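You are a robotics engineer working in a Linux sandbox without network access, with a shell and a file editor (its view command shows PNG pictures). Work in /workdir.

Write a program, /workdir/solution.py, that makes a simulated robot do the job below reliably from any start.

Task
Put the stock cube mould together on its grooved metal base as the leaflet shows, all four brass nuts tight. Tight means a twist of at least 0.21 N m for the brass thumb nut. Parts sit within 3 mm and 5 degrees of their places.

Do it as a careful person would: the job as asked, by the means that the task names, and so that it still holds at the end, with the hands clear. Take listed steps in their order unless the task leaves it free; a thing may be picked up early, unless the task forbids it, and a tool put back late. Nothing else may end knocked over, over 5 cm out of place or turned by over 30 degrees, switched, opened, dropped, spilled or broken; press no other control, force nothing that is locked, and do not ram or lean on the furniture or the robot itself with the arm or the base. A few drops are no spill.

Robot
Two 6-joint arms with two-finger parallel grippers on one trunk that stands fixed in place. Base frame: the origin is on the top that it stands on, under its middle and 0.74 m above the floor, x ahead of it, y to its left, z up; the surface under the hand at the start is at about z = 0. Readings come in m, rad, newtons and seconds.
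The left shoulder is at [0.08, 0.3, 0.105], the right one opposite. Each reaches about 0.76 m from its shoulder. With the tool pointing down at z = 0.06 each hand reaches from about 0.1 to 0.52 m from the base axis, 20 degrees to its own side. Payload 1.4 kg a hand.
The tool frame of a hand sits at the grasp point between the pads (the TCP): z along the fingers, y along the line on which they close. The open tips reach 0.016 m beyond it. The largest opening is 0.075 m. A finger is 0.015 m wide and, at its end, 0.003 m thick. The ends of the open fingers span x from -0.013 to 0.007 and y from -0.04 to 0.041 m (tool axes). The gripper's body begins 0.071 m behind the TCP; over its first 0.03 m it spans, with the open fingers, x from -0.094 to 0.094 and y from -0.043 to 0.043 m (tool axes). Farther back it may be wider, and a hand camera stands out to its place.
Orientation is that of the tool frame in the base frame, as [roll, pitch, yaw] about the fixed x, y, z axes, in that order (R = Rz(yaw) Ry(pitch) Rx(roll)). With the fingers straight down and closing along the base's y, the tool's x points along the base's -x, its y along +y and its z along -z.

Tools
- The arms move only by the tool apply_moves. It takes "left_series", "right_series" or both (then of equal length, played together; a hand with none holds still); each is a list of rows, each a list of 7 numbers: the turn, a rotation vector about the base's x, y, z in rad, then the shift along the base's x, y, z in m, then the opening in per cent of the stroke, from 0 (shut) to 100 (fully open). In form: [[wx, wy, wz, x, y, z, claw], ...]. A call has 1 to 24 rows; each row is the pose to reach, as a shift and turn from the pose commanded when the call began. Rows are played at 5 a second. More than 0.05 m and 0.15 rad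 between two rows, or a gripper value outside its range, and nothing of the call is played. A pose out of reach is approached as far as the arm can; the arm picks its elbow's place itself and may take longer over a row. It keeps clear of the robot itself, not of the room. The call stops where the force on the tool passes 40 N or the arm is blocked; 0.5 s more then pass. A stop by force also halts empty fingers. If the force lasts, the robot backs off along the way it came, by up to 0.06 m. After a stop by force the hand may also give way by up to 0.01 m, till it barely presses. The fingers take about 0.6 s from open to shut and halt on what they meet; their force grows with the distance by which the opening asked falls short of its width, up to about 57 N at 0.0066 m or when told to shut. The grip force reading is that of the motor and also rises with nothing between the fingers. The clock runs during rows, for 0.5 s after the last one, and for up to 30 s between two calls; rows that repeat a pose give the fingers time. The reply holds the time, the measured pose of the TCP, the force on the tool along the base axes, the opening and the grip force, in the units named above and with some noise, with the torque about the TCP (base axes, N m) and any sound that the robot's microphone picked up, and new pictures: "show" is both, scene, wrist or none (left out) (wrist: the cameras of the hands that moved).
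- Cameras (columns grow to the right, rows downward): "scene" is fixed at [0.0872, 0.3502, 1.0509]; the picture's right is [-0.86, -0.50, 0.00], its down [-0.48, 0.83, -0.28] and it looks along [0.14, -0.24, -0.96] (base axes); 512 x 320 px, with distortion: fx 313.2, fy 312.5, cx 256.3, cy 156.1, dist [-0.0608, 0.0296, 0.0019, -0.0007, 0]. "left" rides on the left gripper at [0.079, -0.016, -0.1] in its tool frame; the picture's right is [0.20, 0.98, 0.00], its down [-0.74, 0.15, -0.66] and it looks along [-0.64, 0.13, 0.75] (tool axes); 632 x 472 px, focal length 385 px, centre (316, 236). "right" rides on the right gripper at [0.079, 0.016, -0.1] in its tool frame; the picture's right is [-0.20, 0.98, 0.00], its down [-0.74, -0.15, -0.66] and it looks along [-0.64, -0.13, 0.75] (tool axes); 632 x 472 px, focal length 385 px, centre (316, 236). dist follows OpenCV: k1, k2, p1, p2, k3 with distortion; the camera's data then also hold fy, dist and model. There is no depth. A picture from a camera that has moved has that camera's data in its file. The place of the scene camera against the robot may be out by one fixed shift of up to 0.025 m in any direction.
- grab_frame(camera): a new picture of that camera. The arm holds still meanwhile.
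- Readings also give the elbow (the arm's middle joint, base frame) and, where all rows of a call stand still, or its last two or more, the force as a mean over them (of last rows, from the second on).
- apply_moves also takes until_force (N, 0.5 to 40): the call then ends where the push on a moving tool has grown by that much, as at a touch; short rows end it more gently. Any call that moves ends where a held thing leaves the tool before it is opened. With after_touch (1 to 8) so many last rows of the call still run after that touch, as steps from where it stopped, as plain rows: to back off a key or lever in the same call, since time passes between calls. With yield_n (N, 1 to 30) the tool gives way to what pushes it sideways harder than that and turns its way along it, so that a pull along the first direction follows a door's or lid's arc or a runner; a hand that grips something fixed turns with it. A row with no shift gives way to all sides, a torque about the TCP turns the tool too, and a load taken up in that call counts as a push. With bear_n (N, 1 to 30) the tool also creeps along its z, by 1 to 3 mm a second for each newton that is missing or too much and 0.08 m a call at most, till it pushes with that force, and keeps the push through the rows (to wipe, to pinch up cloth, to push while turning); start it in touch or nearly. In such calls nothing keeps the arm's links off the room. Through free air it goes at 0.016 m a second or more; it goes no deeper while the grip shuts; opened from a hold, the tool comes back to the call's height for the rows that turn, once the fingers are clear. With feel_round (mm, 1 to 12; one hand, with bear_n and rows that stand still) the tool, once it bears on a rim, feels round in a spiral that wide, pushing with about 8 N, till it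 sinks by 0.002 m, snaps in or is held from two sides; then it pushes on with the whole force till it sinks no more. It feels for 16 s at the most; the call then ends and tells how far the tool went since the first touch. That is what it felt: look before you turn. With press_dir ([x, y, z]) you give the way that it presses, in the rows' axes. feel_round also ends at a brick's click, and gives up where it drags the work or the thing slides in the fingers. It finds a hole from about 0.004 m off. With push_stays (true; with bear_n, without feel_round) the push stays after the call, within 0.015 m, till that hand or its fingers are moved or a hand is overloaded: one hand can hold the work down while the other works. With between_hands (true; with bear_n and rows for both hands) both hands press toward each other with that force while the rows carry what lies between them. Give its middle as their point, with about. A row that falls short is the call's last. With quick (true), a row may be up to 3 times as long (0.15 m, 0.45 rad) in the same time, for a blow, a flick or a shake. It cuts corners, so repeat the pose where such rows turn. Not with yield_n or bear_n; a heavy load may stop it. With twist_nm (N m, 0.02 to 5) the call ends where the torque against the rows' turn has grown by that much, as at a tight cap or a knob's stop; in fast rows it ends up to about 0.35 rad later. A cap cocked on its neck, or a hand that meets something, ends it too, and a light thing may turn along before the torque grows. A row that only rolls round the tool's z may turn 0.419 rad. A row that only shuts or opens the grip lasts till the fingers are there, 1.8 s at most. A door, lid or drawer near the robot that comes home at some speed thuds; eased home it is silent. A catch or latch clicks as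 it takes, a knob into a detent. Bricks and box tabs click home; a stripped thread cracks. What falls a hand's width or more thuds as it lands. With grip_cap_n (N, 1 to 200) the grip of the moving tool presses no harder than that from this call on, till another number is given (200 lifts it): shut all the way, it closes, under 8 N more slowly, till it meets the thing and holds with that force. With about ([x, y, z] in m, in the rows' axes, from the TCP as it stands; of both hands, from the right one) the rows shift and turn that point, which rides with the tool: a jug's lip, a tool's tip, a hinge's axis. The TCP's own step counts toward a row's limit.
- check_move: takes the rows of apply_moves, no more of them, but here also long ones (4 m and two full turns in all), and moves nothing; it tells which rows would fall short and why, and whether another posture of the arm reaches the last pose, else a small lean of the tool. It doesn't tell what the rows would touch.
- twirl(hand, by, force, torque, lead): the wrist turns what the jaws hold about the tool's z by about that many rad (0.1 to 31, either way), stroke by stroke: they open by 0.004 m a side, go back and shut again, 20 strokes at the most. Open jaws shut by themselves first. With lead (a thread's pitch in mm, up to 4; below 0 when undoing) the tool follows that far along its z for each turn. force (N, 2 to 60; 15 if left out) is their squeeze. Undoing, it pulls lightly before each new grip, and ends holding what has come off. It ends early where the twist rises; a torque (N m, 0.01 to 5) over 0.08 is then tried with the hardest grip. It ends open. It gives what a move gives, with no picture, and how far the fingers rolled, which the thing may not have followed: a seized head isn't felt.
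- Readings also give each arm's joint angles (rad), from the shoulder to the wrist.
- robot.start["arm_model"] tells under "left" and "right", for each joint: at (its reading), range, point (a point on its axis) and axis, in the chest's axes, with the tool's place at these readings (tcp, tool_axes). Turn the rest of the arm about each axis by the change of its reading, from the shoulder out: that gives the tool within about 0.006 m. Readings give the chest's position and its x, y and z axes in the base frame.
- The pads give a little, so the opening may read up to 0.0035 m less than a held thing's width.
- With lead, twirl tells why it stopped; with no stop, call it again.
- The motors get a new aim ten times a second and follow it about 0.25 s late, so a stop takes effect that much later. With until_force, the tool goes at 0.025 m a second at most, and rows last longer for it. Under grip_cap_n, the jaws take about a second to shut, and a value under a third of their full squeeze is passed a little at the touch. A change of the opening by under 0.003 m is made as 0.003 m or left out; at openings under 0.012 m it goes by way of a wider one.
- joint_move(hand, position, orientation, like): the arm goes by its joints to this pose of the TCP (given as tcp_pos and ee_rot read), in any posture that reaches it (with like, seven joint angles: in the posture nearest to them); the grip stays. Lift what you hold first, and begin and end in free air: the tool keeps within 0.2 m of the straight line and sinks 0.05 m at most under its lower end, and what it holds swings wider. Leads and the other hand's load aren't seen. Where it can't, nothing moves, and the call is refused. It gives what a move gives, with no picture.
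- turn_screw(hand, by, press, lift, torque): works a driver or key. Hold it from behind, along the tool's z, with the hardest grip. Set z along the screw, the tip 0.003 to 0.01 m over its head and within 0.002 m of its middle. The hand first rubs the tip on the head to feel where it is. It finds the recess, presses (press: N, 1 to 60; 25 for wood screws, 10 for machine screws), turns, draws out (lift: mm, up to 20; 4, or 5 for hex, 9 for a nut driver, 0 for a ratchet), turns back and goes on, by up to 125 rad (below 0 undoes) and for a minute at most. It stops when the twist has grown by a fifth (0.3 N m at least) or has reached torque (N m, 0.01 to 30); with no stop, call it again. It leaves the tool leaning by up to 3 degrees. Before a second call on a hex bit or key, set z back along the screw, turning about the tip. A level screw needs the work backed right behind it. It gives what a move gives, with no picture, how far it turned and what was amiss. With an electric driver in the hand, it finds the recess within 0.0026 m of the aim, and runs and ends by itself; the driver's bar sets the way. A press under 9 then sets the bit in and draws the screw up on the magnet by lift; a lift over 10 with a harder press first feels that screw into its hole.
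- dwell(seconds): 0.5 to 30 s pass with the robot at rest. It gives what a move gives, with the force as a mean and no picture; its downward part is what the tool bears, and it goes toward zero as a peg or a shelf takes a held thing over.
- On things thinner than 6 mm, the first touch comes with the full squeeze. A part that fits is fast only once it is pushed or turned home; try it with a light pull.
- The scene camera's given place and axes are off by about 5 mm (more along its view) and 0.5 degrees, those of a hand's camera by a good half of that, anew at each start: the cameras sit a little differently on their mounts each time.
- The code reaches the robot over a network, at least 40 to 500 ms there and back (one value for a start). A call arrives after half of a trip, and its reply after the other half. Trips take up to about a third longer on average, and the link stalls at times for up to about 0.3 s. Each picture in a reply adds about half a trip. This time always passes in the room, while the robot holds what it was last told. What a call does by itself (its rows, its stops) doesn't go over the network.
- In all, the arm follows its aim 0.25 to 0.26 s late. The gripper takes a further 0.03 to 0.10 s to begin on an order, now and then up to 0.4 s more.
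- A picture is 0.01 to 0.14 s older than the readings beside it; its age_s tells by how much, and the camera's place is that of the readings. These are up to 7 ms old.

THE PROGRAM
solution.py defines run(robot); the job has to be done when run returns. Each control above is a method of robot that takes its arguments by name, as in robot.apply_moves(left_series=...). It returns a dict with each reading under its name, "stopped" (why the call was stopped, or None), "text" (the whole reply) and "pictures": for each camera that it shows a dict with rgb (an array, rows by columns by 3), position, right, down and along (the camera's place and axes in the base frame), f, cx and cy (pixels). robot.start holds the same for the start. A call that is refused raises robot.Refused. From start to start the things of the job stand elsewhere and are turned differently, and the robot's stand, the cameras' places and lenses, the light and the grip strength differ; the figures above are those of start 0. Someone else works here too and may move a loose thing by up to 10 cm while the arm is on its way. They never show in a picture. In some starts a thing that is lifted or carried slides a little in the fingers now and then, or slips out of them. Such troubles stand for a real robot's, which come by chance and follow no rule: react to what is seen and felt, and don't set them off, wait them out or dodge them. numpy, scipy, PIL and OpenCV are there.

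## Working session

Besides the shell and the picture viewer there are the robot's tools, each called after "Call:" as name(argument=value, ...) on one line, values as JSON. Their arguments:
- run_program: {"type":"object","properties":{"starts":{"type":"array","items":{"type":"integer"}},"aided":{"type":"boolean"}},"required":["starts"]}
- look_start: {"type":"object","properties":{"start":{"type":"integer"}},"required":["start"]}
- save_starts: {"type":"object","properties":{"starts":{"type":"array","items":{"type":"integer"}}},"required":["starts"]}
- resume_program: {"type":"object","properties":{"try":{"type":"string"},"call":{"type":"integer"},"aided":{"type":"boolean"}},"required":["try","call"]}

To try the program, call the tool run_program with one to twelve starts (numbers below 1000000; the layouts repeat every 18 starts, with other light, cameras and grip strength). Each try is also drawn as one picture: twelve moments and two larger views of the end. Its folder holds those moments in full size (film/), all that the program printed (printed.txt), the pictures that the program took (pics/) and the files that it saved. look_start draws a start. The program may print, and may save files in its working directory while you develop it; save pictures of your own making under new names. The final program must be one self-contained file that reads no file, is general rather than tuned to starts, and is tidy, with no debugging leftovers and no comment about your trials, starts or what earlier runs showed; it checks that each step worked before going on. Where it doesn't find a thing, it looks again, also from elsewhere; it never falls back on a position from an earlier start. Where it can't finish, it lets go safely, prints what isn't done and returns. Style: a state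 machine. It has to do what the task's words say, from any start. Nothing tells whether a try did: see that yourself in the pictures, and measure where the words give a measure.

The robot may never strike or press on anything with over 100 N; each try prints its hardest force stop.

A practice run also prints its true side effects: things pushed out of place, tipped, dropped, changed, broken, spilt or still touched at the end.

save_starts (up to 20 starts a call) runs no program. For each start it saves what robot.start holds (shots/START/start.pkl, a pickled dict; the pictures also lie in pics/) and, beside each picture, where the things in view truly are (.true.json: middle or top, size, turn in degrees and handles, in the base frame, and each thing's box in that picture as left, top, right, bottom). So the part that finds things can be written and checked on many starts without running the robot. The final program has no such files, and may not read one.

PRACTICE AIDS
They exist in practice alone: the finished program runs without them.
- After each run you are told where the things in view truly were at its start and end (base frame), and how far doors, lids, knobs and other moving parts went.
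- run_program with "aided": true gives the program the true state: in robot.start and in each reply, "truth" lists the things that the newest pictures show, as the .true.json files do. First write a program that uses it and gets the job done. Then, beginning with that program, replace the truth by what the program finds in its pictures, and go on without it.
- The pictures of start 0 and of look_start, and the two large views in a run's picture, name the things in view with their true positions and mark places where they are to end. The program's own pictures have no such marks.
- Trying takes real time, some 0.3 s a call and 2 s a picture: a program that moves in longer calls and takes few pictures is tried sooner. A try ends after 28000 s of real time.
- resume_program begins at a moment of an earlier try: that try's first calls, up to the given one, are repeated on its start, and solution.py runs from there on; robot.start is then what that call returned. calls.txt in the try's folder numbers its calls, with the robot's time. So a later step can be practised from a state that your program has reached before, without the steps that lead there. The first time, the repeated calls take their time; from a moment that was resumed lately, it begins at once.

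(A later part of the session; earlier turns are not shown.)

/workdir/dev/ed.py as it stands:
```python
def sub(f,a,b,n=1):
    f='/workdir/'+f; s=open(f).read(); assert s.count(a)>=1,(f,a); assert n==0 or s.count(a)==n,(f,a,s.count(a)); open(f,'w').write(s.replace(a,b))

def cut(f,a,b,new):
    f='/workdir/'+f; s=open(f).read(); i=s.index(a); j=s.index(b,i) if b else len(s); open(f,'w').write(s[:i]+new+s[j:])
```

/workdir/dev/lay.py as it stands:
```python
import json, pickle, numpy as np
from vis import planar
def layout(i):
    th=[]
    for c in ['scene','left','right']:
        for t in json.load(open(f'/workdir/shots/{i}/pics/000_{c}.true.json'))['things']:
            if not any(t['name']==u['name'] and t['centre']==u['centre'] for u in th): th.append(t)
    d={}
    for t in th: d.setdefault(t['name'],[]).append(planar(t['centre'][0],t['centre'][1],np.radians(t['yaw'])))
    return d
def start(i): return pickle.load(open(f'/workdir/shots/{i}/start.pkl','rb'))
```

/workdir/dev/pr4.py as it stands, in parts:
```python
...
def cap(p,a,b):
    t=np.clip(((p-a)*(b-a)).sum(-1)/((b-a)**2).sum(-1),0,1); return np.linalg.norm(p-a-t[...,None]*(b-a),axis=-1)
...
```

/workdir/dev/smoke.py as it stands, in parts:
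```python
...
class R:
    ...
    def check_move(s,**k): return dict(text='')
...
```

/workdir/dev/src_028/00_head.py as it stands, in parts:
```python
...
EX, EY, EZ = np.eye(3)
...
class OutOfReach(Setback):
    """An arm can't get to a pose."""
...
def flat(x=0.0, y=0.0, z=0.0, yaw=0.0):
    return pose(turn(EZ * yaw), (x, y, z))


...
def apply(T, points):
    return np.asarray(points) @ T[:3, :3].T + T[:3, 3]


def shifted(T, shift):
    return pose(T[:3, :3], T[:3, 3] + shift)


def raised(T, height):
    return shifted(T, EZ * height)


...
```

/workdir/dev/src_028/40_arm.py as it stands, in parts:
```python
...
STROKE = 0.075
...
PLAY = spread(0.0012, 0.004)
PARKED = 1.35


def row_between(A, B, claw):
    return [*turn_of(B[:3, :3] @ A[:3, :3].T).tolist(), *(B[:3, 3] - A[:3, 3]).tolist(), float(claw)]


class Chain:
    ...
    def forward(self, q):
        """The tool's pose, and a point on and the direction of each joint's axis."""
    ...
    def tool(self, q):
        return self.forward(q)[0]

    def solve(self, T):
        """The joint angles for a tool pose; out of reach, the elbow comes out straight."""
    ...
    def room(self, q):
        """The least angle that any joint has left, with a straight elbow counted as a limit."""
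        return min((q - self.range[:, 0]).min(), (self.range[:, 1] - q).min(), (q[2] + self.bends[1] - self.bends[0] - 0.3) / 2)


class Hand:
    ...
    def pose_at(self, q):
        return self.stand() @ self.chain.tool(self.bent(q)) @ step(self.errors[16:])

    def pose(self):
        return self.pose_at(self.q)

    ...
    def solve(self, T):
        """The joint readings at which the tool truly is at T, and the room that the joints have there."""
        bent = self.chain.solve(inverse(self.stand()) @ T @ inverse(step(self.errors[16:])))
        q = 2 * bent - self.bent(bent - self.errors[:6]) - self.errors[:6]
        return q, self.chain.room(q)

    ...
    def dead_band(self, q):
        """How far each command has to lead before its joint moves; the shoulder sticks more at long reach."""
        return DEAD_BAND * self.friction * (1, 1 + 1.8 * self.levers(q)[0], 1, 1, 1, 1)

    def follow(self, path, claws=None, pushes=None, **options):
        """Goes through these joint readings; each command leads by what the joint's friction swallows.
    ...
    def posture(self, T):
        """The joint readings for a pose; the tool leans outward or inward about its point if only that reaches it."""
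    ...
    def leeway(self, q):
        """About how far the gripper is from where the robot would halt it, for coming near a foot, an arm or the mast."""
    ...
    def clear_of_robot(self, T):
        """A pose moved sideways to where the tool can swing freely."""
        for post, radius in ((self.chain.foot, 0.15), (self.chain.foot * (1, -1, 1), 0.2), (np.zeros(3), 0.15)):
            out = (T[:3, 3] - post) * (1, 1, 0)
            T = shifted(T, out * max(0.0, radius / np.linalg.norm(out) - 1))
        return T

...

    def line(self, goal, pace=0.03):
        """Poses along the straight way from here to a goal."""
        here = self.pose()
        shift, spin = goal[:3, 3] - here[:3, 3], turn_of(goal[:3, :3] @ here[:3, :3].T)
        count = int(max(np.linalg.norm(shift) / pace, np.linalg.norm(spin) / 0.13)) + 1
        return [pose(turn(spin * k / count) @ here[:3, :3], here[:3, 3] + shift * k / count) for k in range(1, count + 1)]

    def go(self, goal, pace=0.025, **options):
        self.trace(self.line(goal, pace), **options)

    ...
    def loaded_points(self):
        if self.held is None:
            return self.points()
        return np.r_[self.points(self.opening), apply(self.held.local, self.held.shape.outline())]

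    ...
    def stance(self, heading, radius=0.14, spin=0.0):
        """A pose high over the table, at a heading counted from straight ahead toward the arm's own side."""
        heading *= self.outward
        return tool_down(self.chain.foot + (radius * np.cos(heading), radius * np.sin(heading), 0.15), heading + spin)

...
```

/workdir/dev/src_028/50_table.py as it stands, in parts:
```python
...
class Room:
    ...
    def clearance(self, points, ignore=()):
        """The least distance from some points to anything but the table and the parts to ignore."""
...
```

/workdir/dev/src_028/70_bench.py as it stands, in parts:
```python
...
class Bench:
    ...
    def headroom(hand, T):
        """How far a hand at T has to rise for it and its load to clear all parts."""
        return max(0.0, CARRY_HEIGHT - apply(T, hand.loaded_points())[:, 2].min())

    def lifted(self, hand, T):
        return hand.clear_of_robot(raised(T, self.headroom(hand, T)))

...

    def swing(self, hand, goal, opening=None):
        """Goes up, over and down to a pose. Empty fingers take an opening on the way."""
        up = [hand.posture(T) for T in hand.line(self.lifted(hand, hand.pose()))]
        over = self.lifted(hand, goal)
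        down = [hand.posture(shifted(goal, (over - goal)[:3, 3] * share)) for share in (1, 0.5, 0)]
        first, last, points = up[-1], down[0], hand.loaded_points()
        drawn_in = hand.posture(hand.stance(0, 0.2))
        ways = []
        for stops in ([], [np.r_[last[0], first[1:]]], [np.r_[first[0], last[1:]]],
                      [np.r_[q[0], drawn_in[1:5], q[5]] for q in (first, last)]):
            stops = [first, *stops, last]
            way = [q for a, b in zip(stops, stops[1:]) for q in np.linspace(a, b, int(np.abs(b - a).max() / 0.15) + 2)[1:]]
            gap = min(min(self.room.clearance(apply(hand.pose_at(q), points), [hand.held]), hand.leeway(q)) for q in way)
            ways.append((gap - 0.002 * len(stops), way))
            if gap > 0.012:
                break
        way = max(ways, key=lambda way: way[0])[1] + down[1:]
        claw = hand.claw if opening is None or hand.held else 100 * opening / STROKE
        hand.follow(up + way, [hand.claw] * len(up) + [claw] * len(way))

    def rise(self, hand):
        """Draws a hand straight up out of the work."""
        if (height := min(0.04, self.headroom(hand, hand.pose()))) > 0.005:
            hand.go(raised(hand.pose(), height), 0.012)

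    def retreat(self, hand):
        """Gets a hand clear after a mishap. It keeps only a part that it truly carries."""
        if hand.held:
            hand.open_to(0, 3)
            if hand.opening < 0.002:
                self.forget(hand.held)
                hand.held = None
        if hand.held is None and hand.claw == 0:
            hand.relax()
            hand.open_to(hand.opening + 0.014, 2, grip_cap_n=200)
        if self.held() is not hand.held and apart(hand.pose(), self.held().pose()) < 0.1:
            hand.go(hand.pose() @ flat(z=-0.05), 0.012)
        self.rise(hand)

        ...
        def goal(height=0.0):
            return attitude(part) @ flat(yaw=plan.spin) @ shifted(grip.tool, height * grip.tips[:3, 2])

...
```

```bash
cd /workdir; cat > dev/pr8.py <<'E'
from pr4 import *
import sys
rnd=np.random.default_rng(0); A=np.array
def terms(x,K,T,J):
    s=x[:11]; sp=x[11:].reshape(K,4); p=np.einsum('nij,kj->nki',T[:,:3,:3],sp[:,:3])+T[:,None,:3,3]; r=sp[:,3]
    link=J[:,2,None]+np.linspace(0,1,7)[:,None]*(J[:,3]-J[:,2])[:,None]
    m=p.copy(); m[...,1]=abs(m[...,1])
    mast=lambda p:cap(p,A([0,0,.1]),A([s[0],0,.5]))
    return np.stack([cap(p,A([0,0,0]),A([0,0,s[1]]))-s[2]-r, mast(p)-s[3]-r,
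        cap(m,A([.06,.3-s[4],0]),A([.06,.3+s[4],0]))-s[5]-r, cap(m,A([.06,.3,0]),A([.06,.3,s[6]]))-s[7]-r,
        cap(p,J[:,1,None],J[:,2,None])-s[8]-r, cap(p,A([.06,-.3,.1]),A([.06,-.3,.37]))-s[9]-r,
        np.broadcast_to((mast(link).min(1)-s[10])[:,None],p.shape[:2])],1)
S0=[-.17,.03,.05,.02,.065,.06,.12,.05,.04,.055,.055]
for SP in ([[-.033,0,-.07,.07],[.086,-.02,-.116,.026]],[[-.045,0,-.085,.065],[.086,-.02,-.116,.026],[-.01,0,-.035,.04]],[[-.02,0,-.06,.055],[.086,-.02,-.116,.02],[-.066,0.03,-.084,.04],[-.07,-0.03,-.07,.03],[0,0,-.02,.04]]):
    K=len(SP); x0=np.r_[S0,np.ravel(SP)]
    f=lambda x,T,J:terms(x,K,T,J).min((1,2))
    r=least_squares(lambda x:np.r_[f(x,T,J),.05*(x-x0)],x0,loss='soft_l1',f_scale=.008,max_nfev=30)
    G=terms(r.x,K,T,J); e=G.min((1,2)); print(K,mm(r.x[:11]),mm(r.x[11:]).reshape(K,4).round().astype(int).tolist(),'res',mm(np.percentile(e,(0,1,5,25,50,75,95,99,100))),np.bincount(G.min(2).argmin(1)),np.bincount(G.min(1).argmin(1)),'free',mm(np.percentile(f(r.x,TF,JF),(0,.1,1))),flush=True)
    w=G.min(2).argmin(1)
    for k in np.unique(w): print('   ',k,mm(np.percentile(e[w==k],(0,1,5,25,50,75,95,99,100))))
E
cd dev; time OMP_NUM_THREADS=1 python3 pr8.py; grep -n "leeway\|clear_of_robot\|lifted\|barred" ../src/*.py *.py | grep -v "^core.py" | cut -c1-170
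```

```text
2 [-182.   -1.   64.   18.   71.   56.  131.   43.   35.   59.   60.] [[-33, 3, -69, 71], [85, -20, -117, 25]] res [-42. -18. -12.  -5.  -0.   4.  16.  29.  46.] [686 700 639 132 637  77  38] [2272  637] free [-22. -13.  -4.]
    0 [-19. -17. -12.  -4.  -0.   4.  12.  26.  34.]
    1 [-23. -18. -13.  -6.  -0.   6.  20.  34.  46.]
    2 [-26. -21. -14.  -5.   0.   4.  16.  28.  42.]
    3 [-11. -11. -10.  -4.  -0.   4.  11.  14.  19.]
    4 [-14. -13.  -9.  -4.   0.   3.  13.  27.  42.]
    5 [-42. -34. -24.  -9.   1.   7.  13.  22.  22.]
    6 [-4. -4. -3. -2. -1.  1.  8.  9.  9.]
3 [-158.   47.   47.   22.   72.   59.  135.   40.   45.   62.   52.] [[-45, 2, -84, 64], [83, -19, -116, 18], [-15, 0, -44, 48]] res [-39. -16. -11.  -4.  -0.   4.  13.  26.  43.] [798 581 680  10 722  71  47] [1015  583 1311] free [-19. -11.  -2.]
    0 [-20. -14. -10.  -3.  -0.   3.  10.  19.  32.]
    1 [-19. -14. -12.  -4.  -0.   5.  20.  31.  43.]
    2 [-23. -18. -12.  -5.   0.   4.  16.  26.  38.]
    3 [-7. -7. -5. -0.  0.  1.  2.  2.  2.]
    4 [-16. -14. -10.  -3.   0.   3.   9.  19.  30.]
    5 [-39. -33. -22.  -8.   0.   8.  16.  22.  27.]
    6 [-6. -5. -4. -2. -1.  0. 13. 16. 16.]
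5 [-162.   42.   49.   22.   71.   60.  135.   41.   46.   57.   53.] [[-25, 1, -65, 55], [83, -19, -115, 17], [-66, 27, -97, 46], [-76, -30, -66, 24], [-14, -1, -41, 44]] res [-34. -16. -10.  -3.   0.   3.  13.  24.  42.] [728 655 665   9 729  75  48] [ 518  581  279  409 1122] free [-23. -12.  -2.]
    0 [-21. -14.  -9.  -3.   0.   2.   9.  17.  33.]
    1 [-25. -15.  -8.  -3.  -0.   3.  16.  27.  42.]
    2 [-23. -20. -13.  -5.   0.   5.  16.  25.  33.]
    3 [-6. -6. -4. -0.  0.  1.  2.  2.  2.]
    4 [-16. -13.  -9.  -3.   0.   3.   8.  21.  30.]
    5 [-34. -31. -23.  -6.   1.   5.  19.  24.  30.]
    6 [-6. -5. -4. -2. -1.  0. 13. 16. 16.]
../src/40_arm.py:266:    def leeway(self, q):
../src/40_arm.py:277:    def clear_of_robot(self, T):
../src/40_arm.py:284:    def barred(self, T):
../src/40_arm.py:286:        above = self.posture(self.clear_of_robot(raised(T, 0.1)))
../src/60_plan.py:79:            return self.tool is None or self.hand.leeway(self.hand.solve(self.tool)[0]) > 0.03 or not self.hand.barred(self.tool)
../src/60_plan.py:100:        gap, leeway = min(self.room.clearance(points, [part]), points[outside[:, 2] < -0.02, 2].min()), hand.leeway(q)
../src/60_plan.py:101:        if rise and leeway < 0.06:
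../src/60_plan.py:102:            leeway = min(leeway, hand.leeway(hand.solve(raised(T, 0.05))[0]))
../src/60_plan.py:103:        return 0.03 / room + max(np.exp(-gap / 0.004), 1 - gap / 0.0008) + 2.5 * np.exp(-leeway / 0.014)
../src/70_bench.py:87:    def lifted(self, hand, T):
../src/70_bench.py:88:        return hand.clear_of_robot(raised(T, self.headroom(hand, T)))
../src/70_bench.py:104:        up = [hand.posture(T) for T in hand.line(self.lifted(hand, hand.pose()))]
../src/70_bench.py:105:        over = self.lifted(hand, goal)
../src/70_bench.py:114:            gap = min(min(self.room.clearance(apply(hand.pose_at(q), points), [hand.held]), hand.leeway(q)) for q in way)
../src/70_bench.py:351:                view = self.lifted(hand, tool_down(flat(*T[:2, 3], height, yaw)[:3] @ (-back - 0.2 * tilt, 0, 0, 1), yaw, tilt))
n13.py:13:        lee=[h.leeway(h.solve(raised(x.tool,z))[0]) for z in (0,.02,.04,.06,.1)]
nf.py:5:Hand.barred=lambda s,T:s.leeway(s.solve(T)[0])<0.008
nf.py:9:h=b.hands[1]; print('stances',[mm(h.leeway(h.posture(h.stance(0,r,-s)))).round() for r,s in SWEEPS])
nf.py:14:    print(xy,p and (round(p.cost,1),p.hand.side,round(p.grip.tilt,1),p.target.seat,'spin %.1f'%wrap(p.spin-p.hand.heading_to(n.pose())),[int(1000*p.hand.leeway(p
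pd.py:6:Hand.barred=lambda s,T:s.leeway(s.solve(T)[0])<0.008
pl.py:5:Hand.barred=lambda s,T:s.leeway(s.solve(T)[0])<0.008
pq.py:24:        e=np.array([h.leeway(q) for h,q,y,i,_ in HIT if y==w and i==n]); 
pq.py:26:    e=np.array([h.leeway(q) for h,q in FREE[::3]]); print(len(FREE),mm(np.percentile(e,(0,.1,1,5,25,50))))
probe2.py:16:            if len(qs)<6 or h.leeway(qs[0])<0.01 or np.abs(np.diff(qs,axis=0)).max()>0.3: continue
real	0m11.038s
user	0m10.213s
sys	0m0.403s
```

```bash
cd /workdir; grep -c . runs/02[0268]*/printed.txt | tr '\n' ' ' | cut -c1-100; echo; grep "screw" runs/02[0-9]*/printed.txt | cut -c1-140; cat dev/ed.py; cat dev/smoke.py; cat dev/nf.py
```

```text
runs/020_start10/printed.txt:0 runs/020_start11/printed.txt:5 runs/020_start12/printed.txt:1 runs/02

runs/027_start190/printed.txt:screw: right arm: stopped in row 2 (right hand): the held thing left the tool; the commanded pose is now the m
runs/028_start226/printed.txt:screw: right arm: stopped in row 4 (right hand): the held thing left the tool; the commanded pose is now the m
runs/028_start226/printed.txt:screw: right arm: stopped in row 4 (right hand): the held thing left the tool; the commanded pose is now the m
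runs/028_start226/printed.txt:screw: right arm: stopped in row 7 (right hand): the held thing left the tool; the commanded pose is now the m
runs/029_start306/printed.txt:screw: the left arm has met something
runs/029_start314/printed.txt:screw: the left arm has met something
runs/029_start316/printed.txt:screw: right arm: stopped in row 3 (right hand): the held thing left the tool; the commanded pose is now the m
runs/029_start316/printed.txt:screw: right arm: stopped in row 5 (right hand): the held thing left the tool; the commanded pose is now the m
runs/029_start316/printed.txt:screw: right arm: stopped in row 5 (right hand): the held thing left the tool; the commanded pose is now the m
runs/029_start322/printed.txt:screw: left arm: stopped in row 4 (left hand): the held thing left the tool; the commanded pose is now the mea
def sub(f,a,b,n=1):
    f='/workdir/'+f; s=open(f).read(); assert s.count(a)>=1,(f,a); assert n==0 or s.count(a)==n,(f,a,s.count(a)); open(f,'w').write(s.replace(a,b))

def cut(f,a,b,new):
    f='/workdir/'+f; s=open(f).read(); i=s.index(a); j=s.index(b,i) if b else len(s); open(f,'w').write(s[:i]+new+s[j:])
"""Kinematic smoke test: perfect arms, perfect eyes. usage: smoke.py layout [random trouble rate]"""
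import sys,os; sys.path.insert(0,'/workdir/dev')
from dv import *
import core
from lay import layout,start
i=int(sys.argv[1]); rate=float(sys.argv[2]) if len(sys.argv)>2 else 0; rnd=np.random.default_rng(int(sys.argv[3]) if len(sys.argv)>3 else i)
os.makedirs('/tmp/smoke',exist_ok=True); os.chdir('/tmp/smoke')
class R:
    class Refused(Exception): pass
    def __init__(s):
        s.start=start(i); s.r={k:v for k,v in s.start.items() if k not in('pictures','truth')}; s.ch={d:Chain(s.start,d) for d in SIDES}; s.n=0
    def apply_moves(s,show=None,**k):
        s.n+=1; r=s.r; pics={}
        for d in SIDES:
            rows=k.get(d+'_series')
            if not rows: continue
            a=np.diff(np.r_[[np.zeros(7)],rows],axis=0); f=3 if k.get('quick') else 1
            assert len(rows)<=24 and np.linalg.norm(a[:,3:6],axis=1).max()<=0.05*f+1e-9
            T=pose(turn(np.array(rows[-1][:3]))@Rotation.from_euler('xyz',r[d+'_ee_rot']).as_matrix(),np.array(r[d+'_tcp_pos'])+rows[-1][3:6])
            q=np.zeros(7); q[JOINTS]=s.ch[d].solve(T); j=dbg.G.job; h=j.bench.hands[SIDES.index(d)]
            op=rows[-1][6]*STROKE/100
            if op==0:
                op=0 if j.state=='recover' and rnd.random()<.7 else 0.027 if j.state=='screw' else h.grip.width if h.held else j.plan.grip.width if j.plan else 0
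                if j.state=='screw' and np.abs(rows[-1][:3]).max()>0.1:
                    n=min(j.bench.seated('nut'),key=lambda n:apart(n.pose(),h.pose())); n.seat=n.local=flat(*n.seat[:2,3],max(BAR_TOP,n.seat[2,3]-0.002))
            r.update({d+'_tcp_pos':list(T[:3,3]),d+'_ee_rot':list(Rotation.from_matrix(T[:3,:3]).as_euler('xyz')),d+'_joint angles':list(q),d+'_opening':op,d+'_ft_torque':[0,0,rnd.uniform(0,.6)]})
            if show: pics[d]=s.start['pictures'][d]
        return dict(r,stopped='force' if rnd.random()<rate*(4 if dbg.G.job.state=='carry' else .25) and not show else None,text='',pictures=pics)
    def check_move(s,**k): return dict(text='')
    def grab_frame(s,camera): return dict(s.r,pictures={camera:s.start['pictures'][camera]})
core.DEAD_BAND*=0.01; core.BACKLASH*=0
bad=[0]
def learn(s,picture,camera,parts):
    if rnd.random()<rate: bad[0]=rnd.integers(1,12)
    bad[0]=max(0,bad[0]-1); return {p:Match(100,0.2 if bad[0] else 0.9) for p in parts}
Belief.learn=learn
d=layout(i); d['brass thumb nut']=d['brass thumb nut'][:1]+[flat(.2,-.02),flat(.2,.02),flat(.25,-.45)]
def discover(b,views,hunted=None,place=None):
    if hunted:
        hunted.put(None,flat(),lying(.001,.01)); k=hunted.kind; hunted.kind='bar'; T=list(itertools.islice(b.planner.stopovers(hunted),40))[rnd.integers(10)].local; hunted.kind=k
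        if k!='lid' and (k.endswith('slat') or rnd.random()<.6):
            T=T@pose(turn(EX*np.pi/2),0); T=plainest(k,raised(T,-apply(T,hunted.shape.outline())[:,2].min()))
        hunted.put(None,T,lying(.001,.01)); return
    b.room.bare[:]=1
    for k,n in (('base','mould base'),('lid','mould lid'),('bar','clamp bar'),('nut','brass thumb nut')):
        for p,T in zip(b.things[k],d.get(n,[])):
            if p.local is None: p.put(None,flat(*T[:2,3],0,yaw_of(T)),lying(.001,.01))
    for n in ('long','cross'):
        Ts=d[n+' slat']; b.things[n+' rack'][0].put(None,flat(*np.mean([t[:2,3] for t in Ts],0),0,yaw_of(Ts[0])),lying(.001,.01))
Bench.discover=discover
import rec; rec.cv2=type('c',(),dict(imwrite=lambda *a:0,IMWRITE_PNG_COMPRESSION=0))
import dbg
r=R(); dbg.main(r,ov=False); print(r.n,'calls')
import sys; sys.path.insert(0,'/workdir/dev')
from rp import *
from lay import layout,start
import time
Hand.barred=lambda s,T:s.leeway(s.solve(T)[0])<0.008
class R:
    class Refused(Exception): pass
r=R(); r.start=start(8); j=Job(r); b=j.bench; b.room.bare[:]=1; d=layout(8); T=d['mould base'][0]; b.base.put(None,flat(*T[:2,3],0,yaw_of(T)),lying(.001,.01))
h=b.hands[1]; print('stances',[mm(h.leeway(h.posture(h.stance(0,r,-s)))).round() for r,s in SWEEPS])
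for xy in ((.129,-.245),(.142,-.346),(.021,-.178),(.103,-.18),(.097,-.433),(.168,-.183),(.14,-.3),(.117,-.035),(.12,-.22),(.06,-.42)):
    n=b.things['nut'][0]; n.put(None,flat(*xy),lying(.001,.01)); t=time.time(); p=b.planner.plan([n],j.open_seats('nut')[:1])
    v=b.vantages(n.pose(),.035)[0]; c=apply(inverse(v[1]@v[0].camera.local),n.pose()[:3,3])
    if p: tool=n.pose()@flat(yaw=p.spin)@p.grip.tool
    print(xy,p and (round(p.cost,1),p.hand.side,round(p.grip.tilt,1),p.target.seat,'spin %.1f'%wrap(p.spin-p.hand.heading_to(n.pose())),[int(1000*p.hand.leeway(p.hand.posture(raised(tool,z)))) for z in (0,.03,.06)]),'%.0fs'%(time.time()-t),v[0].side,(c[:2]/c[2]*385+(316,236)).round())
```

```bash
cd /workdir; diff dev/src_026/76_screw.py src/76_screw.py; diff dev/src_026/40_arm.py src/40_arm.py; diff dev/src_026/30_belief.py src/30_belief.py; diff dev/src_026/60_plan.py src/60_plan.py;  diff dev/src_026/10_shapes.py src/10_shapes.py; diff dev/src_026/70_bench.py src/70_bench.py | head -60
```

```text
25c25
<         self.parent, self.local, self.seat = None, None, None
---
>         self.parent = self.local = self.pivot = self.seat = None
27,29c27,31
<     def put(self, parent, local, deviation):
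<         self.parent, self.local = parent, local
<         self.belief.reset(self.states, deviation)
---
>     def put(self, parent, local, deviation, pivot=flat()):
>         """Places the frame. Its deviations, now and later, count from the pivot, which is a pose in the frame."""
>         self.parent, self.local, self.pivot = parent, local, pivot
>         self.belief.reset(self.states, np.zeros(6))
>         self.loosen(deviation)
32c34,35
<         self.belief.covariance[self.states, self.states] += np.diag(deviation ** 2)
---
>         twists = adjoint(self.pivot) * deviation
>         self.belief.covariance[self.states, self.states] += twists @ twists.T
10c10
< BEARABLE = 4.0
---
> BEARABLE, FEASIBLE = 4.0, 8.0
22,24c22,25
< def grips(tips, places, width, opening, cost=0.0, tilt_cost=0.5):
<     return [Grip(tips @ flat(place), tilt, width, opening, cost + max(tilt_cost * tilt, -2 * tilt) + 12 * abs(place))
<             for place in places for tilt in TILTS]
---
> def grips(tips, places, width, opening, cost=0.0, tilt_cost=0.5, advance=0.0):
>     """Grips at places along a part, in all tilts. The tips advance with the tilt where the fingers must fit into a gap."""
>     return [Grip(tips @ flat(place + advance * tilt), tilt, width, opening,
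>                  cost + max(tilt_cost * tilt, -2 * tilt) + 12 * abs(place)) for place in places for tilt in TILTS]
35c36
<          "cross slat": grips(flat(z=0.019), (-0.002, -0.032, 0.028), 0.005, 0.016, tilt_cost=1.2),
---
>          "cross slat": grips(flat(z=0.019), (-0.003, -0.033, 0.027), 0.005, 0.016, tilt_cost=1.2, advance=0.0115),
102c103
<         return 0.03 / room + np.exp(-gap / 0.004) + 2.5 * np.exp(-leeway / 0.014)
---
>         return 0.03 / room + max(np.exp(-gap / 0.004), 1 - gap / 0.0008) + 2.5 * np.exp(-leeway / 0.014)
110c111
<         """For each way (a hand and a grip), the bearable reaches at some sites, which come with the part's pose there."""
---
>         """For each way (a hand and a grip), the feasible reaches at some sites, which come with the part's pose there."""
113c114
<             round_from_above = part.kind == "nut" and tilt_of(T) < 0.3
---
>             round_from_above = part.kind == "nut" and np.sin(tilt_of(T)) < 0.3
117c118
<                 if cost < BEARABLE:
---
>                 if cost < FEASIBLE:
34c34,35
<     there and a weight. Posts are upright cylinders, whose outline depends on the eye.
---
>     there and a weight. Posts are upright cylinders, whose outline depends on the eye. Echoes are
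>     shifts that leave most of its edges on each other.
41c42
<         self.posts = []
---
>         self.posts, self.echoes = [], []
169c170
<     shape.slots = (np.arange(slots) - (slots - 1) / 2) * pitch
---
>     shape.slots, shape.echoes = (np.arange(slots) - (slots - 1) / 2) * pitch, [-pitch * EY, pitch * EY]
184a186,187
>     shape.edges[np.abs(shape.edges[:, 0]) > 0.0945, 12] *= 1.5
>     shape.echoes = [0.006 * k * EX for k in range(-10, 11) if k]
186c189
<         shape.ring(x, 0, 0.012, 0.0055, 14, rim=False, weight=0.7)
---
>         shape.ring(x, 0, 0.012, 0.0055, 14, rim=False)
242c245
<     points += itertools.product((0.055, 0.08, 0.105), camera[1] + np.array([-0.023, 0, 0.023]), (-0.083, -0.13))
---
>     points += itertools.product((0.055, 0.08, 0.105), camera[1] + np.array([-0.023, 0, 0.023]), (-0.083, -0.105, -0.13))
9c9,11
< SLIPPED = spread((0.004, 0.0005, 0.004), (0.01, 0.1, 0.02))
---
> # The pads centre what they hold, and let it slide and swivel only in their own plane.
> GRIPPED = spread((0.001, 0.0004, 0.0008), (0.01, 0.015, 0.006))
> SLIPPED = spread((0.0015, 0.0003, 0.004), (0.005, 0.1, 0.005))
170,171c172,173
<     def recount(self, picture, hand, rack):
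<         """Slots look alike, so a rack is also tried one slot to either side. Gives the match that is kept."""
---
>     def recount(self, picture, hand, part):
>         """Tries a part at its echoes, as slots look alike and so does a bar along its length. Gives the match that is kept."""
173,176c175,179
<         for slots in (0, -1, 1):
<             rack.local = rack.local @ flat(y=slots * np.diff(rack.shape.slots)[0])
<             match = Match.of(self.belief.learn(picture, hand.camera, self.belief.family(rack)).values())
<             results.append((match.evidence() - 12 * abs(slots), match, self.belief.save() if slots else before))
---
>         for shift in (np.zeros(3), *part.shape.echoes):
>             part.local = part.local @ flat(*shift)
>             part.loosen(spread(0.002 * (shift != 0), 0))
>             match = Match.of(self.belief.learn(picture, hand.camera, self.belief.family(part)).values())
>             results.append((match.evidence() - 400 * np.linalg.norm(shift), match, self.belief.save() if shift.any() else before))
223c226
<             if matches and kind.endswith("rack"):
---
>             if matches and part.shape.echoes:
270,271c273,275
<         guesses = [*hunt.likeliest(place, 6), place, self.last_seen[part], *(T for _, T in self.hints[part.kind])]
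<         guesses = [T for guess in guesses for T in (guess, overturned(shape, guess))] + [where(target) for target in targets]
---
>         guesses = [*hunt.likeliest(place, 6), place, *(T for _, T in self.hints[part.kind])]
>         guesses = sorted((T for guess in guesses for T in (guess, overturned(shape, guess))), key=hunt.merit_of)[-11:]
>         guesses += [self.last_seen[part], *sorted(map(where, targets), key=hunt.merit_of)[-2:]]
285c289,290
<             results.append((alone * match.good(0.6, 60) * (merit > 0.25) * match.evidence(), sure))
---
>             credit = alone * (merit > 0.2) * above_table(apply(part.local, shape.edges[:, :3])[:, 2].min())
>             results.append((credit * match.good(0.6, 60) * match.evidence(), sure))
288c293
<         if not self.belief.settle_on(sorted(guesses, key=hunt.merit_of)[-12:], attempt):
---
>         if not self.belief.settle_on(guesses, attempt):
394c399
<         if part.root().kind.endswith("rack"):
---
>         if part.root().shape.echoes and plan.meeting is None:
405a411,412
>         tips = inverse(grip.tool) @ grip.tips
>         slide = twist_of(inverse(hand.pose() @ tips) @ goal() @ tips) * (1, 0, 1, 0, 1, 0)
407,408c414
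<         part.put(hand, inverse(hand.pose()) @ attitude(part) @ flat(yaw=plan.spin),
<                  spread((0.0008, 0.0015, 0.0008), (0.025, 0.015, 0.025)))
---
>         part.put(hand, tips @ step(slide) @ inverse(grip.tips), GRIPPED, grip.tips)
```

```bash
cd /workdir; cat > /tmp/e.py <<'E'
import sys; sys.path.insert(0,'/workdir/dev')
from ed import *
f='src/40_arm.py'
sub(f,'''PARKED = 1.35
''','''PARKED = 1.35
# The robot as the left arm meets it, in rods (two ends and a radius): the mast and its foot, two plates, two shoulders.
RODS = np.array([(0, 0, 0.1, -0.18, 0, 0.5, 0.018), (0, 0, -0.01, 0, 0, 0, 0.064),
                 (0.06, 0.229, 0, 0.06, 0.371, 0, 0.056), (0.06, -0.229, 0, 0.06, -0.371, 0, 0.056),
                 (0.06, 0.3, 0, 0.06, 0.3, 0.13, 0.043), (0.06, -0.3, 0, 0.06, -0.3, 0.37, 0.055)])
AMPLE = 0.04
''')
cut(f,'    def leeway(self, q):','    def line(self, goal','''    def leeway(self, q):
        """About how far the gripper, its camera and the forearm are from where the robot would halt them, to spare itself."""
        T, joints, _ = self.chain.forward(q)
        mirror = np.array([1, self.outward, 1])
        balls = np.r_[apply(T, mirror * [(-0.033, 0, -0.069), (0.085, -0.02, -0.117)]), np.linspace(*joints[2:4], 7)] * mirror
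        rods = np.r_[RODS, [[*joints[1] * mirror, *joints[2] * mirror, 0.035]]]
        along, off = rods[:, 3:6] - rods[:, :3], balls[:, None] - rods[:, :3]
        share = np.clip((off * along).sum(2) / (along ** 2).sum(1), 0, 1)
        gaps = np.linalg.norm(off - share[..., None] * along, axis=2) - rods[:, 6]
        return min(gaps[0].min() - 0.071, gaps[1].min() - 0.025, gaps[2:, 0].min() - 0.042)

    def exits(self, T, height):
        """Poses at a height over T from which to swing away. Near the robot they also lie to the side, the roomiest first."""
        options = []
        for distance, angle in [(0, 0), *itertools.product((0.04, 0.08), np.linspace(-1.6, 1.6, 5))]:
            shift = flat(yaw=angle)[:3, :3] @ (distance, 0, height)
            with contextlib.suppress(OutOfReach):
                leeways = np.array([self.leeway(self.posture(shifted(T, share * shift))) for share in (0.3, 0.6, 1)])
                options.append((np.exp(-leeways / 0.02).sum() + 10 * distance, shifted(T, shift)))
                if not distance and leeways.min() > AMPLE:
                    break
        return [over for _, over in sorted(options, key=lambda option: option[0])[:3]]

    def barred(self, path, since=0):
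        """Whether the robot says that it would halt the arm on a way through some joint readings, from one of them on."""
        if min(map(self.leeway, path)) > AMPLE:
            return False
        commands = path + np.sign(np.diff([self.q, *path], axis=0)) * self.dead_band(path[-1])
        here, stride = self.chain.tool(self.command), 1 + (len(path) - 1) // 24
        series = [row_between(here, self.chain.tool(q), self.claw) for q in commands[::-stride][::-1]]
        text = self.robot.check_move(**{self.side + "_series": series})["text"]
        return any(f"row {row + 1}: the arm would meet the robot's body" in text for row in range(since, len(series)))

    def can_work_at(self, T):
        """Whether the robot would let the hand come down to a pose, from straight ahead, and move a little there."""
        stops = [raised(T, 0.06), raised(T, 0.03), *(shifted(T, 0.003 * (side - EZ)) for side in (EX, EY, -EX, -EY))]
        for over in self.exits(stops[0], 0.04):
            last = [self.posture(stop) for stop in (over, *stops)]
            ahead = np.r_[0, last[0][1:]]
            if not self.barred([*np.linspace(self.q, ahead, 7)[1:], *np.linspace(ahead, last[0], 7)[1:], *last[1:]], 6):
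                return True
        return False

''')
f='src/60_plan.py'
sub(f,"self.hand.leeway(self.hand.solve(self.tool)[0]) > 0.03 or not self.hand.barred(self.tool)","self.hand.leeway(self.hand.solve(self.tool)[0]) > AMPLE or self.hand.can_work_at(self.tool)")
f='src/70_bench.py'
sub(f,'''    def lifted(self, hand, T):
        return hand.clear_of_robot(raised(T, self.headroom(hand, T)))

''','')
cut(f,'    def swing(self','    def retreat','''    def swing(self, hand, goal, opening=None):
        """Goes up, over and down to a pose, by a way that the robot allows. Empty fingers take an opening on the way."""
        claw = hand.claw if opening is None or hand.held else 100 * opening / STROKE
        for out, over in itertools.product(*[hand.exits(T, self.headroom(hand, T)) for T in (hand.pose(), goal)]):
            up = [hand.posture(T) for T in hand.line(out)]
            down = [hand.posture(shifted(goal, (over - goal)[:3, 3] * share)) for share in (1, 0.5, 0)]
            way = self.crossing(hand, up[-1], down[0]) + down[1:]
            if not hand.barred(up + way):
                hand.follow(up + way, [hand.claw] * len(up) + [claw] * len(way))
                return
        self.planner.mishaps.append((hand, goal))
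        raise OutOfReach(f"the {hand.side} arm finds no way to {goal[:3, 3].round(3)}")

    def crossing(self, hand, first, last):
        """The joint readings between two postures: the straight way if it is clear, or else the clearest."""
        points, drawn_in, ways = hand.loaded_points(), hand.posture(hand.stance(0, 0.2)), []
        for stops in ([], [np.r_[last[0], first[1:]]], [np.r_[first[0], last[1:]]],
                      [np.r_[q[0], drawn_in[1:5], q[5]] for q in (first, last)], [np.r_[0, q[1:]] for q in (first, last)]):
            stops = [first, *stops, last]
            way = [q for a, b in zip(stops, stops[1:]) for q in np.linspace(a, b, int(np.abs(b - a).max() / 0.15) + 2)[1:]]
            gap = min(min(self.room.clearance(apply(hand.pose_at(q), points), [hand.held]), hand.leeway(q) / 2) for q in way)
            ways.append((gap - 0.002 * len(stops), way))
            if gap > 0.012:
                break
        return max(ways, key=lambda way: way[0])[1]

    def rise(self, hand):
        """Draws a hand straight up out of the work, as far as it can go."""
        if (height := min(0.04, self.headroom(hand, hand.pose()))) > 0.005:
            with contextlib.suppress(OutOfReach):
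                hand.go(raised(hand.pose(), height), 0.012)

''')
E
python3 /tmp/e.py; grep -n "lifted" src/*.py; cat src/50_table.py
```

```text
src/70_bench.py:355:                view = self.lifted(hand, tool_down(flat(*T[:2, 3], height, yaw)[:3] @ (-back - 0.2 * tilt, 0, 0, 1), yaw, tilt))


# ----------------------------------------------------------------------------------------------
# The table seen from above: where parts seem to lie, and where there is room
# ----------------------------------------------------------------------------------------------

CELL = 0.004
CORNER = np.array([-0.12, -0.76])
CELLS = np.stack(np.meshgrid(np.arange(206), np.arange(380), indexing="ij"), -1) * CELL + CORNER
# For each thing that lies on the table: how many there are, and how much of it each colour may cover.
LOOKS = {"base": (1, {GREY: 1.0, DARK: 0.15}), "lid": (1, {GREEN: 1.0}),
         "cross rack": (1, {ORANGE: 0.8, WOOD: 0.55, BRASS: 0.3}), "long rack": (1, {WOOD: 0.7, GREY: 0.5, DARK: 0.25}),
         "bar": (2, {WOOD: 1.0, ORANGE: 0.5}), "nut": (4, {BRASS: 1.0, ORANGE: 0.3, WOOD: 0.3})}


def overhead(picture, eye, height):
    """The picture's colour shares on a level plane; zero where it doesn't see that plane well."""
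    points = np.dstack([CELLS, np.full(CELLS.shape[:2], height)])
    local = apply(inverse(eye), points)
    steep = (local[..., 2] > 0.05) & (np.linalg.norm(CELLS - eye[:2, 3], axis=2) < 2.4 * eye[2, 3])
    return (picture.lookup(picture.colours(), picture.pixels(local)) * steep[..., None]).astype(np.float32)


def stencils(kind, yaw, cell):
    """Weights for the cells that a part covers and for those round it."""
    length, width, height = SHAPES[kind].size
    count = int((np.hypot(length, width) / 2 + 0.025) / cell)
    offsets = np.stack(np.meshgrid(*[np.arange(-count, count + 1) * cell] * 2, indexing="ij"), -1) @ turn(EZ * yaw)[:2, :2]
    if kind == "nut":
        outside = np.linalg.norm(offsets, axis=2) - NUT_RADIUS
    else:
        outside = (np.abs(offsets) - (length / 2, width / 2)).max(2)
    inner, outer = np.clip(-outside / CELL, 0, 1), np.clip(2 - np.abs(outside - 0.008 - height / 3) / CELL, 0, 1)
    return (inner / inner.sum()).astype(np.float32), (outer / outer.sum()).astype(np.float32)


def sightings(picture, eye, kind, caps):
    """Where things of a kind seem to lie: their merits and poses, the best first."""
    scale = 1 if kind in ("bar", "nut") else 2
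    shares, cells = (cv2.resize(layers, None, fx=1 / scale, fy=1 / scale, interpolation=cv2.INTER_LINEAR)
                     for layers in (overhead(picture, eye, 0.7 * SHAPES[kind].size[2]), CELLS))
    own = shares[..., list(caps)]
    if (own.sum(2) > 0.5).sum() < 6:
        return []
    seen = shares.sum(2)
    rows, columns = (slice(max(0, k.min() - 12), k.max() + 12) for k in np.nonzero(seen))
    inside = np.dstack([seen, own])[rows, columns]
    outside = np.dstack([seen, seen - shares[..., TABLE] + 2 * own.sum(2)])[rows, columns]
    yaws = np.linspace(0, np.pi, {"nut": 1, "bar": 36}.get(kind, 24), endpoint=False)
    merits = []
    for yaw in yaws:
        inner, outer = (cv2.filter2D(layers, -1, stencil, borderType=cv2.BORDER_CONSTANT)
                        for layers, stencil in zip((inside, outside), stencils(kind, yaw, scale * CELL)))
        cover = np.minimum(inner[..., 1:] / (0.85 * inner[..., :1] + 0.15), list(caps.values())).sum(2)
        merits.append(cover - (outer[..., 1] / 3 + 0.15 * (1 - outer[..., 0])) / (0.85 * outer[..., 0] + 0.15))
    merit, best = np.max(merits, 0), np.argmax(merits, 0)
    cells, found = cells[rows, columns], []
    while merit.max() > 0.4 and len(found) < LOOKS[kind][0] + 2:
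        at = np.unravel_index(merit.argmax(), merit.shape)
        place = flat(*cells[at], 0, yaws[best[at]])
        found.append((float(merit[at]), place))
        local = np.abs((cells - cells[at]) @ place[:2, :2])
        merit[(local < np.array(SHAPES[kind].size[:2]) / 2 + 0.012).all(2)] = 0
    return found


def cells_of(points):
    return tuple(np.clip(((points[:, :2] - CORNER) / CELL).round().astype(int), 0, np.array(CELLS.shape[:2]) - 1).T)


def disc(radius):
    return cv2.getStructuringElement(cv2.MORPH_ELLIPSE, (2 * int(radius / CELL) + 1,) * 2)


class Room:
    """What is in the way: the parts, the robot's own posts, and whatever didn't look like bare table."""

    def __init__(self, belief, hands):
        self.belief = belief
        self.feet = [hand.chain.foot[:2] for hand in hands]
        self.bare = np.zeros(CELLS.shape[:2], np.uint8)
        self.covered, self.heights = self.bare.copy(), np.zeros(CELLS.shape[:2])

    def chart(self, views):
        """Maps the table from pictures and their eyes. Unknown things, such as the leaflet, count as steep hills."""
        for part in filter(Frame.on_table, self.belief.parts):
            local = np.abs((CELLS - part.pose()[:2, 3]) @ part.pose()[:2, :2])
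            self.covered |= (local < np.array(part.shape.size[:2]) / 2).all(2)
        for picture, eye in views:
            self.bare |= cv2.morphologyEx(np.uint8(overhead(picture, eye, 0.0)[..., TABLE] > 0.5), cv2.MORPH_OPEN, disc(0.008))
        self.bare = cv2.morphologyEx(self.bare | self.covered, cv2.MORPH_CLOSE, disc(0.008))
        level = self.bare | cv2.dilate(self.covered, disc(0.02))
        for foot in self.feet:
            level |= np.linalg.norm(CELLS - foot, axis=2) < 0.2
        self.heights = np.minimum(2 * CELL * cv2.distanceTransform(1 - level, cv2.DIST_L2, 3), 0.3)

    def clearance(self, points, ignore=()):
        """The least distance from some points to anything but the table and the parts to ignore."""
        heights = self.heights[cells_of(points)]
        gaps = [0.05, np.where(heights > 0.015, (points[:, 2] - heights) / 2, 1).min(),
                np.linalg.norm(points[:, :2], axis=1).min() - 0.07]
        gaps += [np.maximum(np.linalg.norm(points[:, :2] - foot, axis=1) - 0.055, points[:, 2] - 0.08).min() for foot in self.feet]
        for part in self.belief.known():
            if part not in ignore:
                local = apply(inverse(part.pose()), points)
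                solids = part.shape.solids
                near = ((local > solids[:, 0].min(0) - 0.025) & (local < solids[:, 1].max(0) + 0.025)).all(1)
                if near.any():
                    gaps.append(part.shape.gap(local[near]).min())
        return min(gaps)

    def vacant(self, part, T):
        """Whether a part could lie at T with some room round it."""
        outline = apply(T, part.shape.outline())
        around = np.vstack([outline + shift for shift in 0.012 * np.array([EX, -EX, EY, -EY])])
        return self.bare[cells_of(around)].all() and self.clearance(outline, [part]) > 0.02
```

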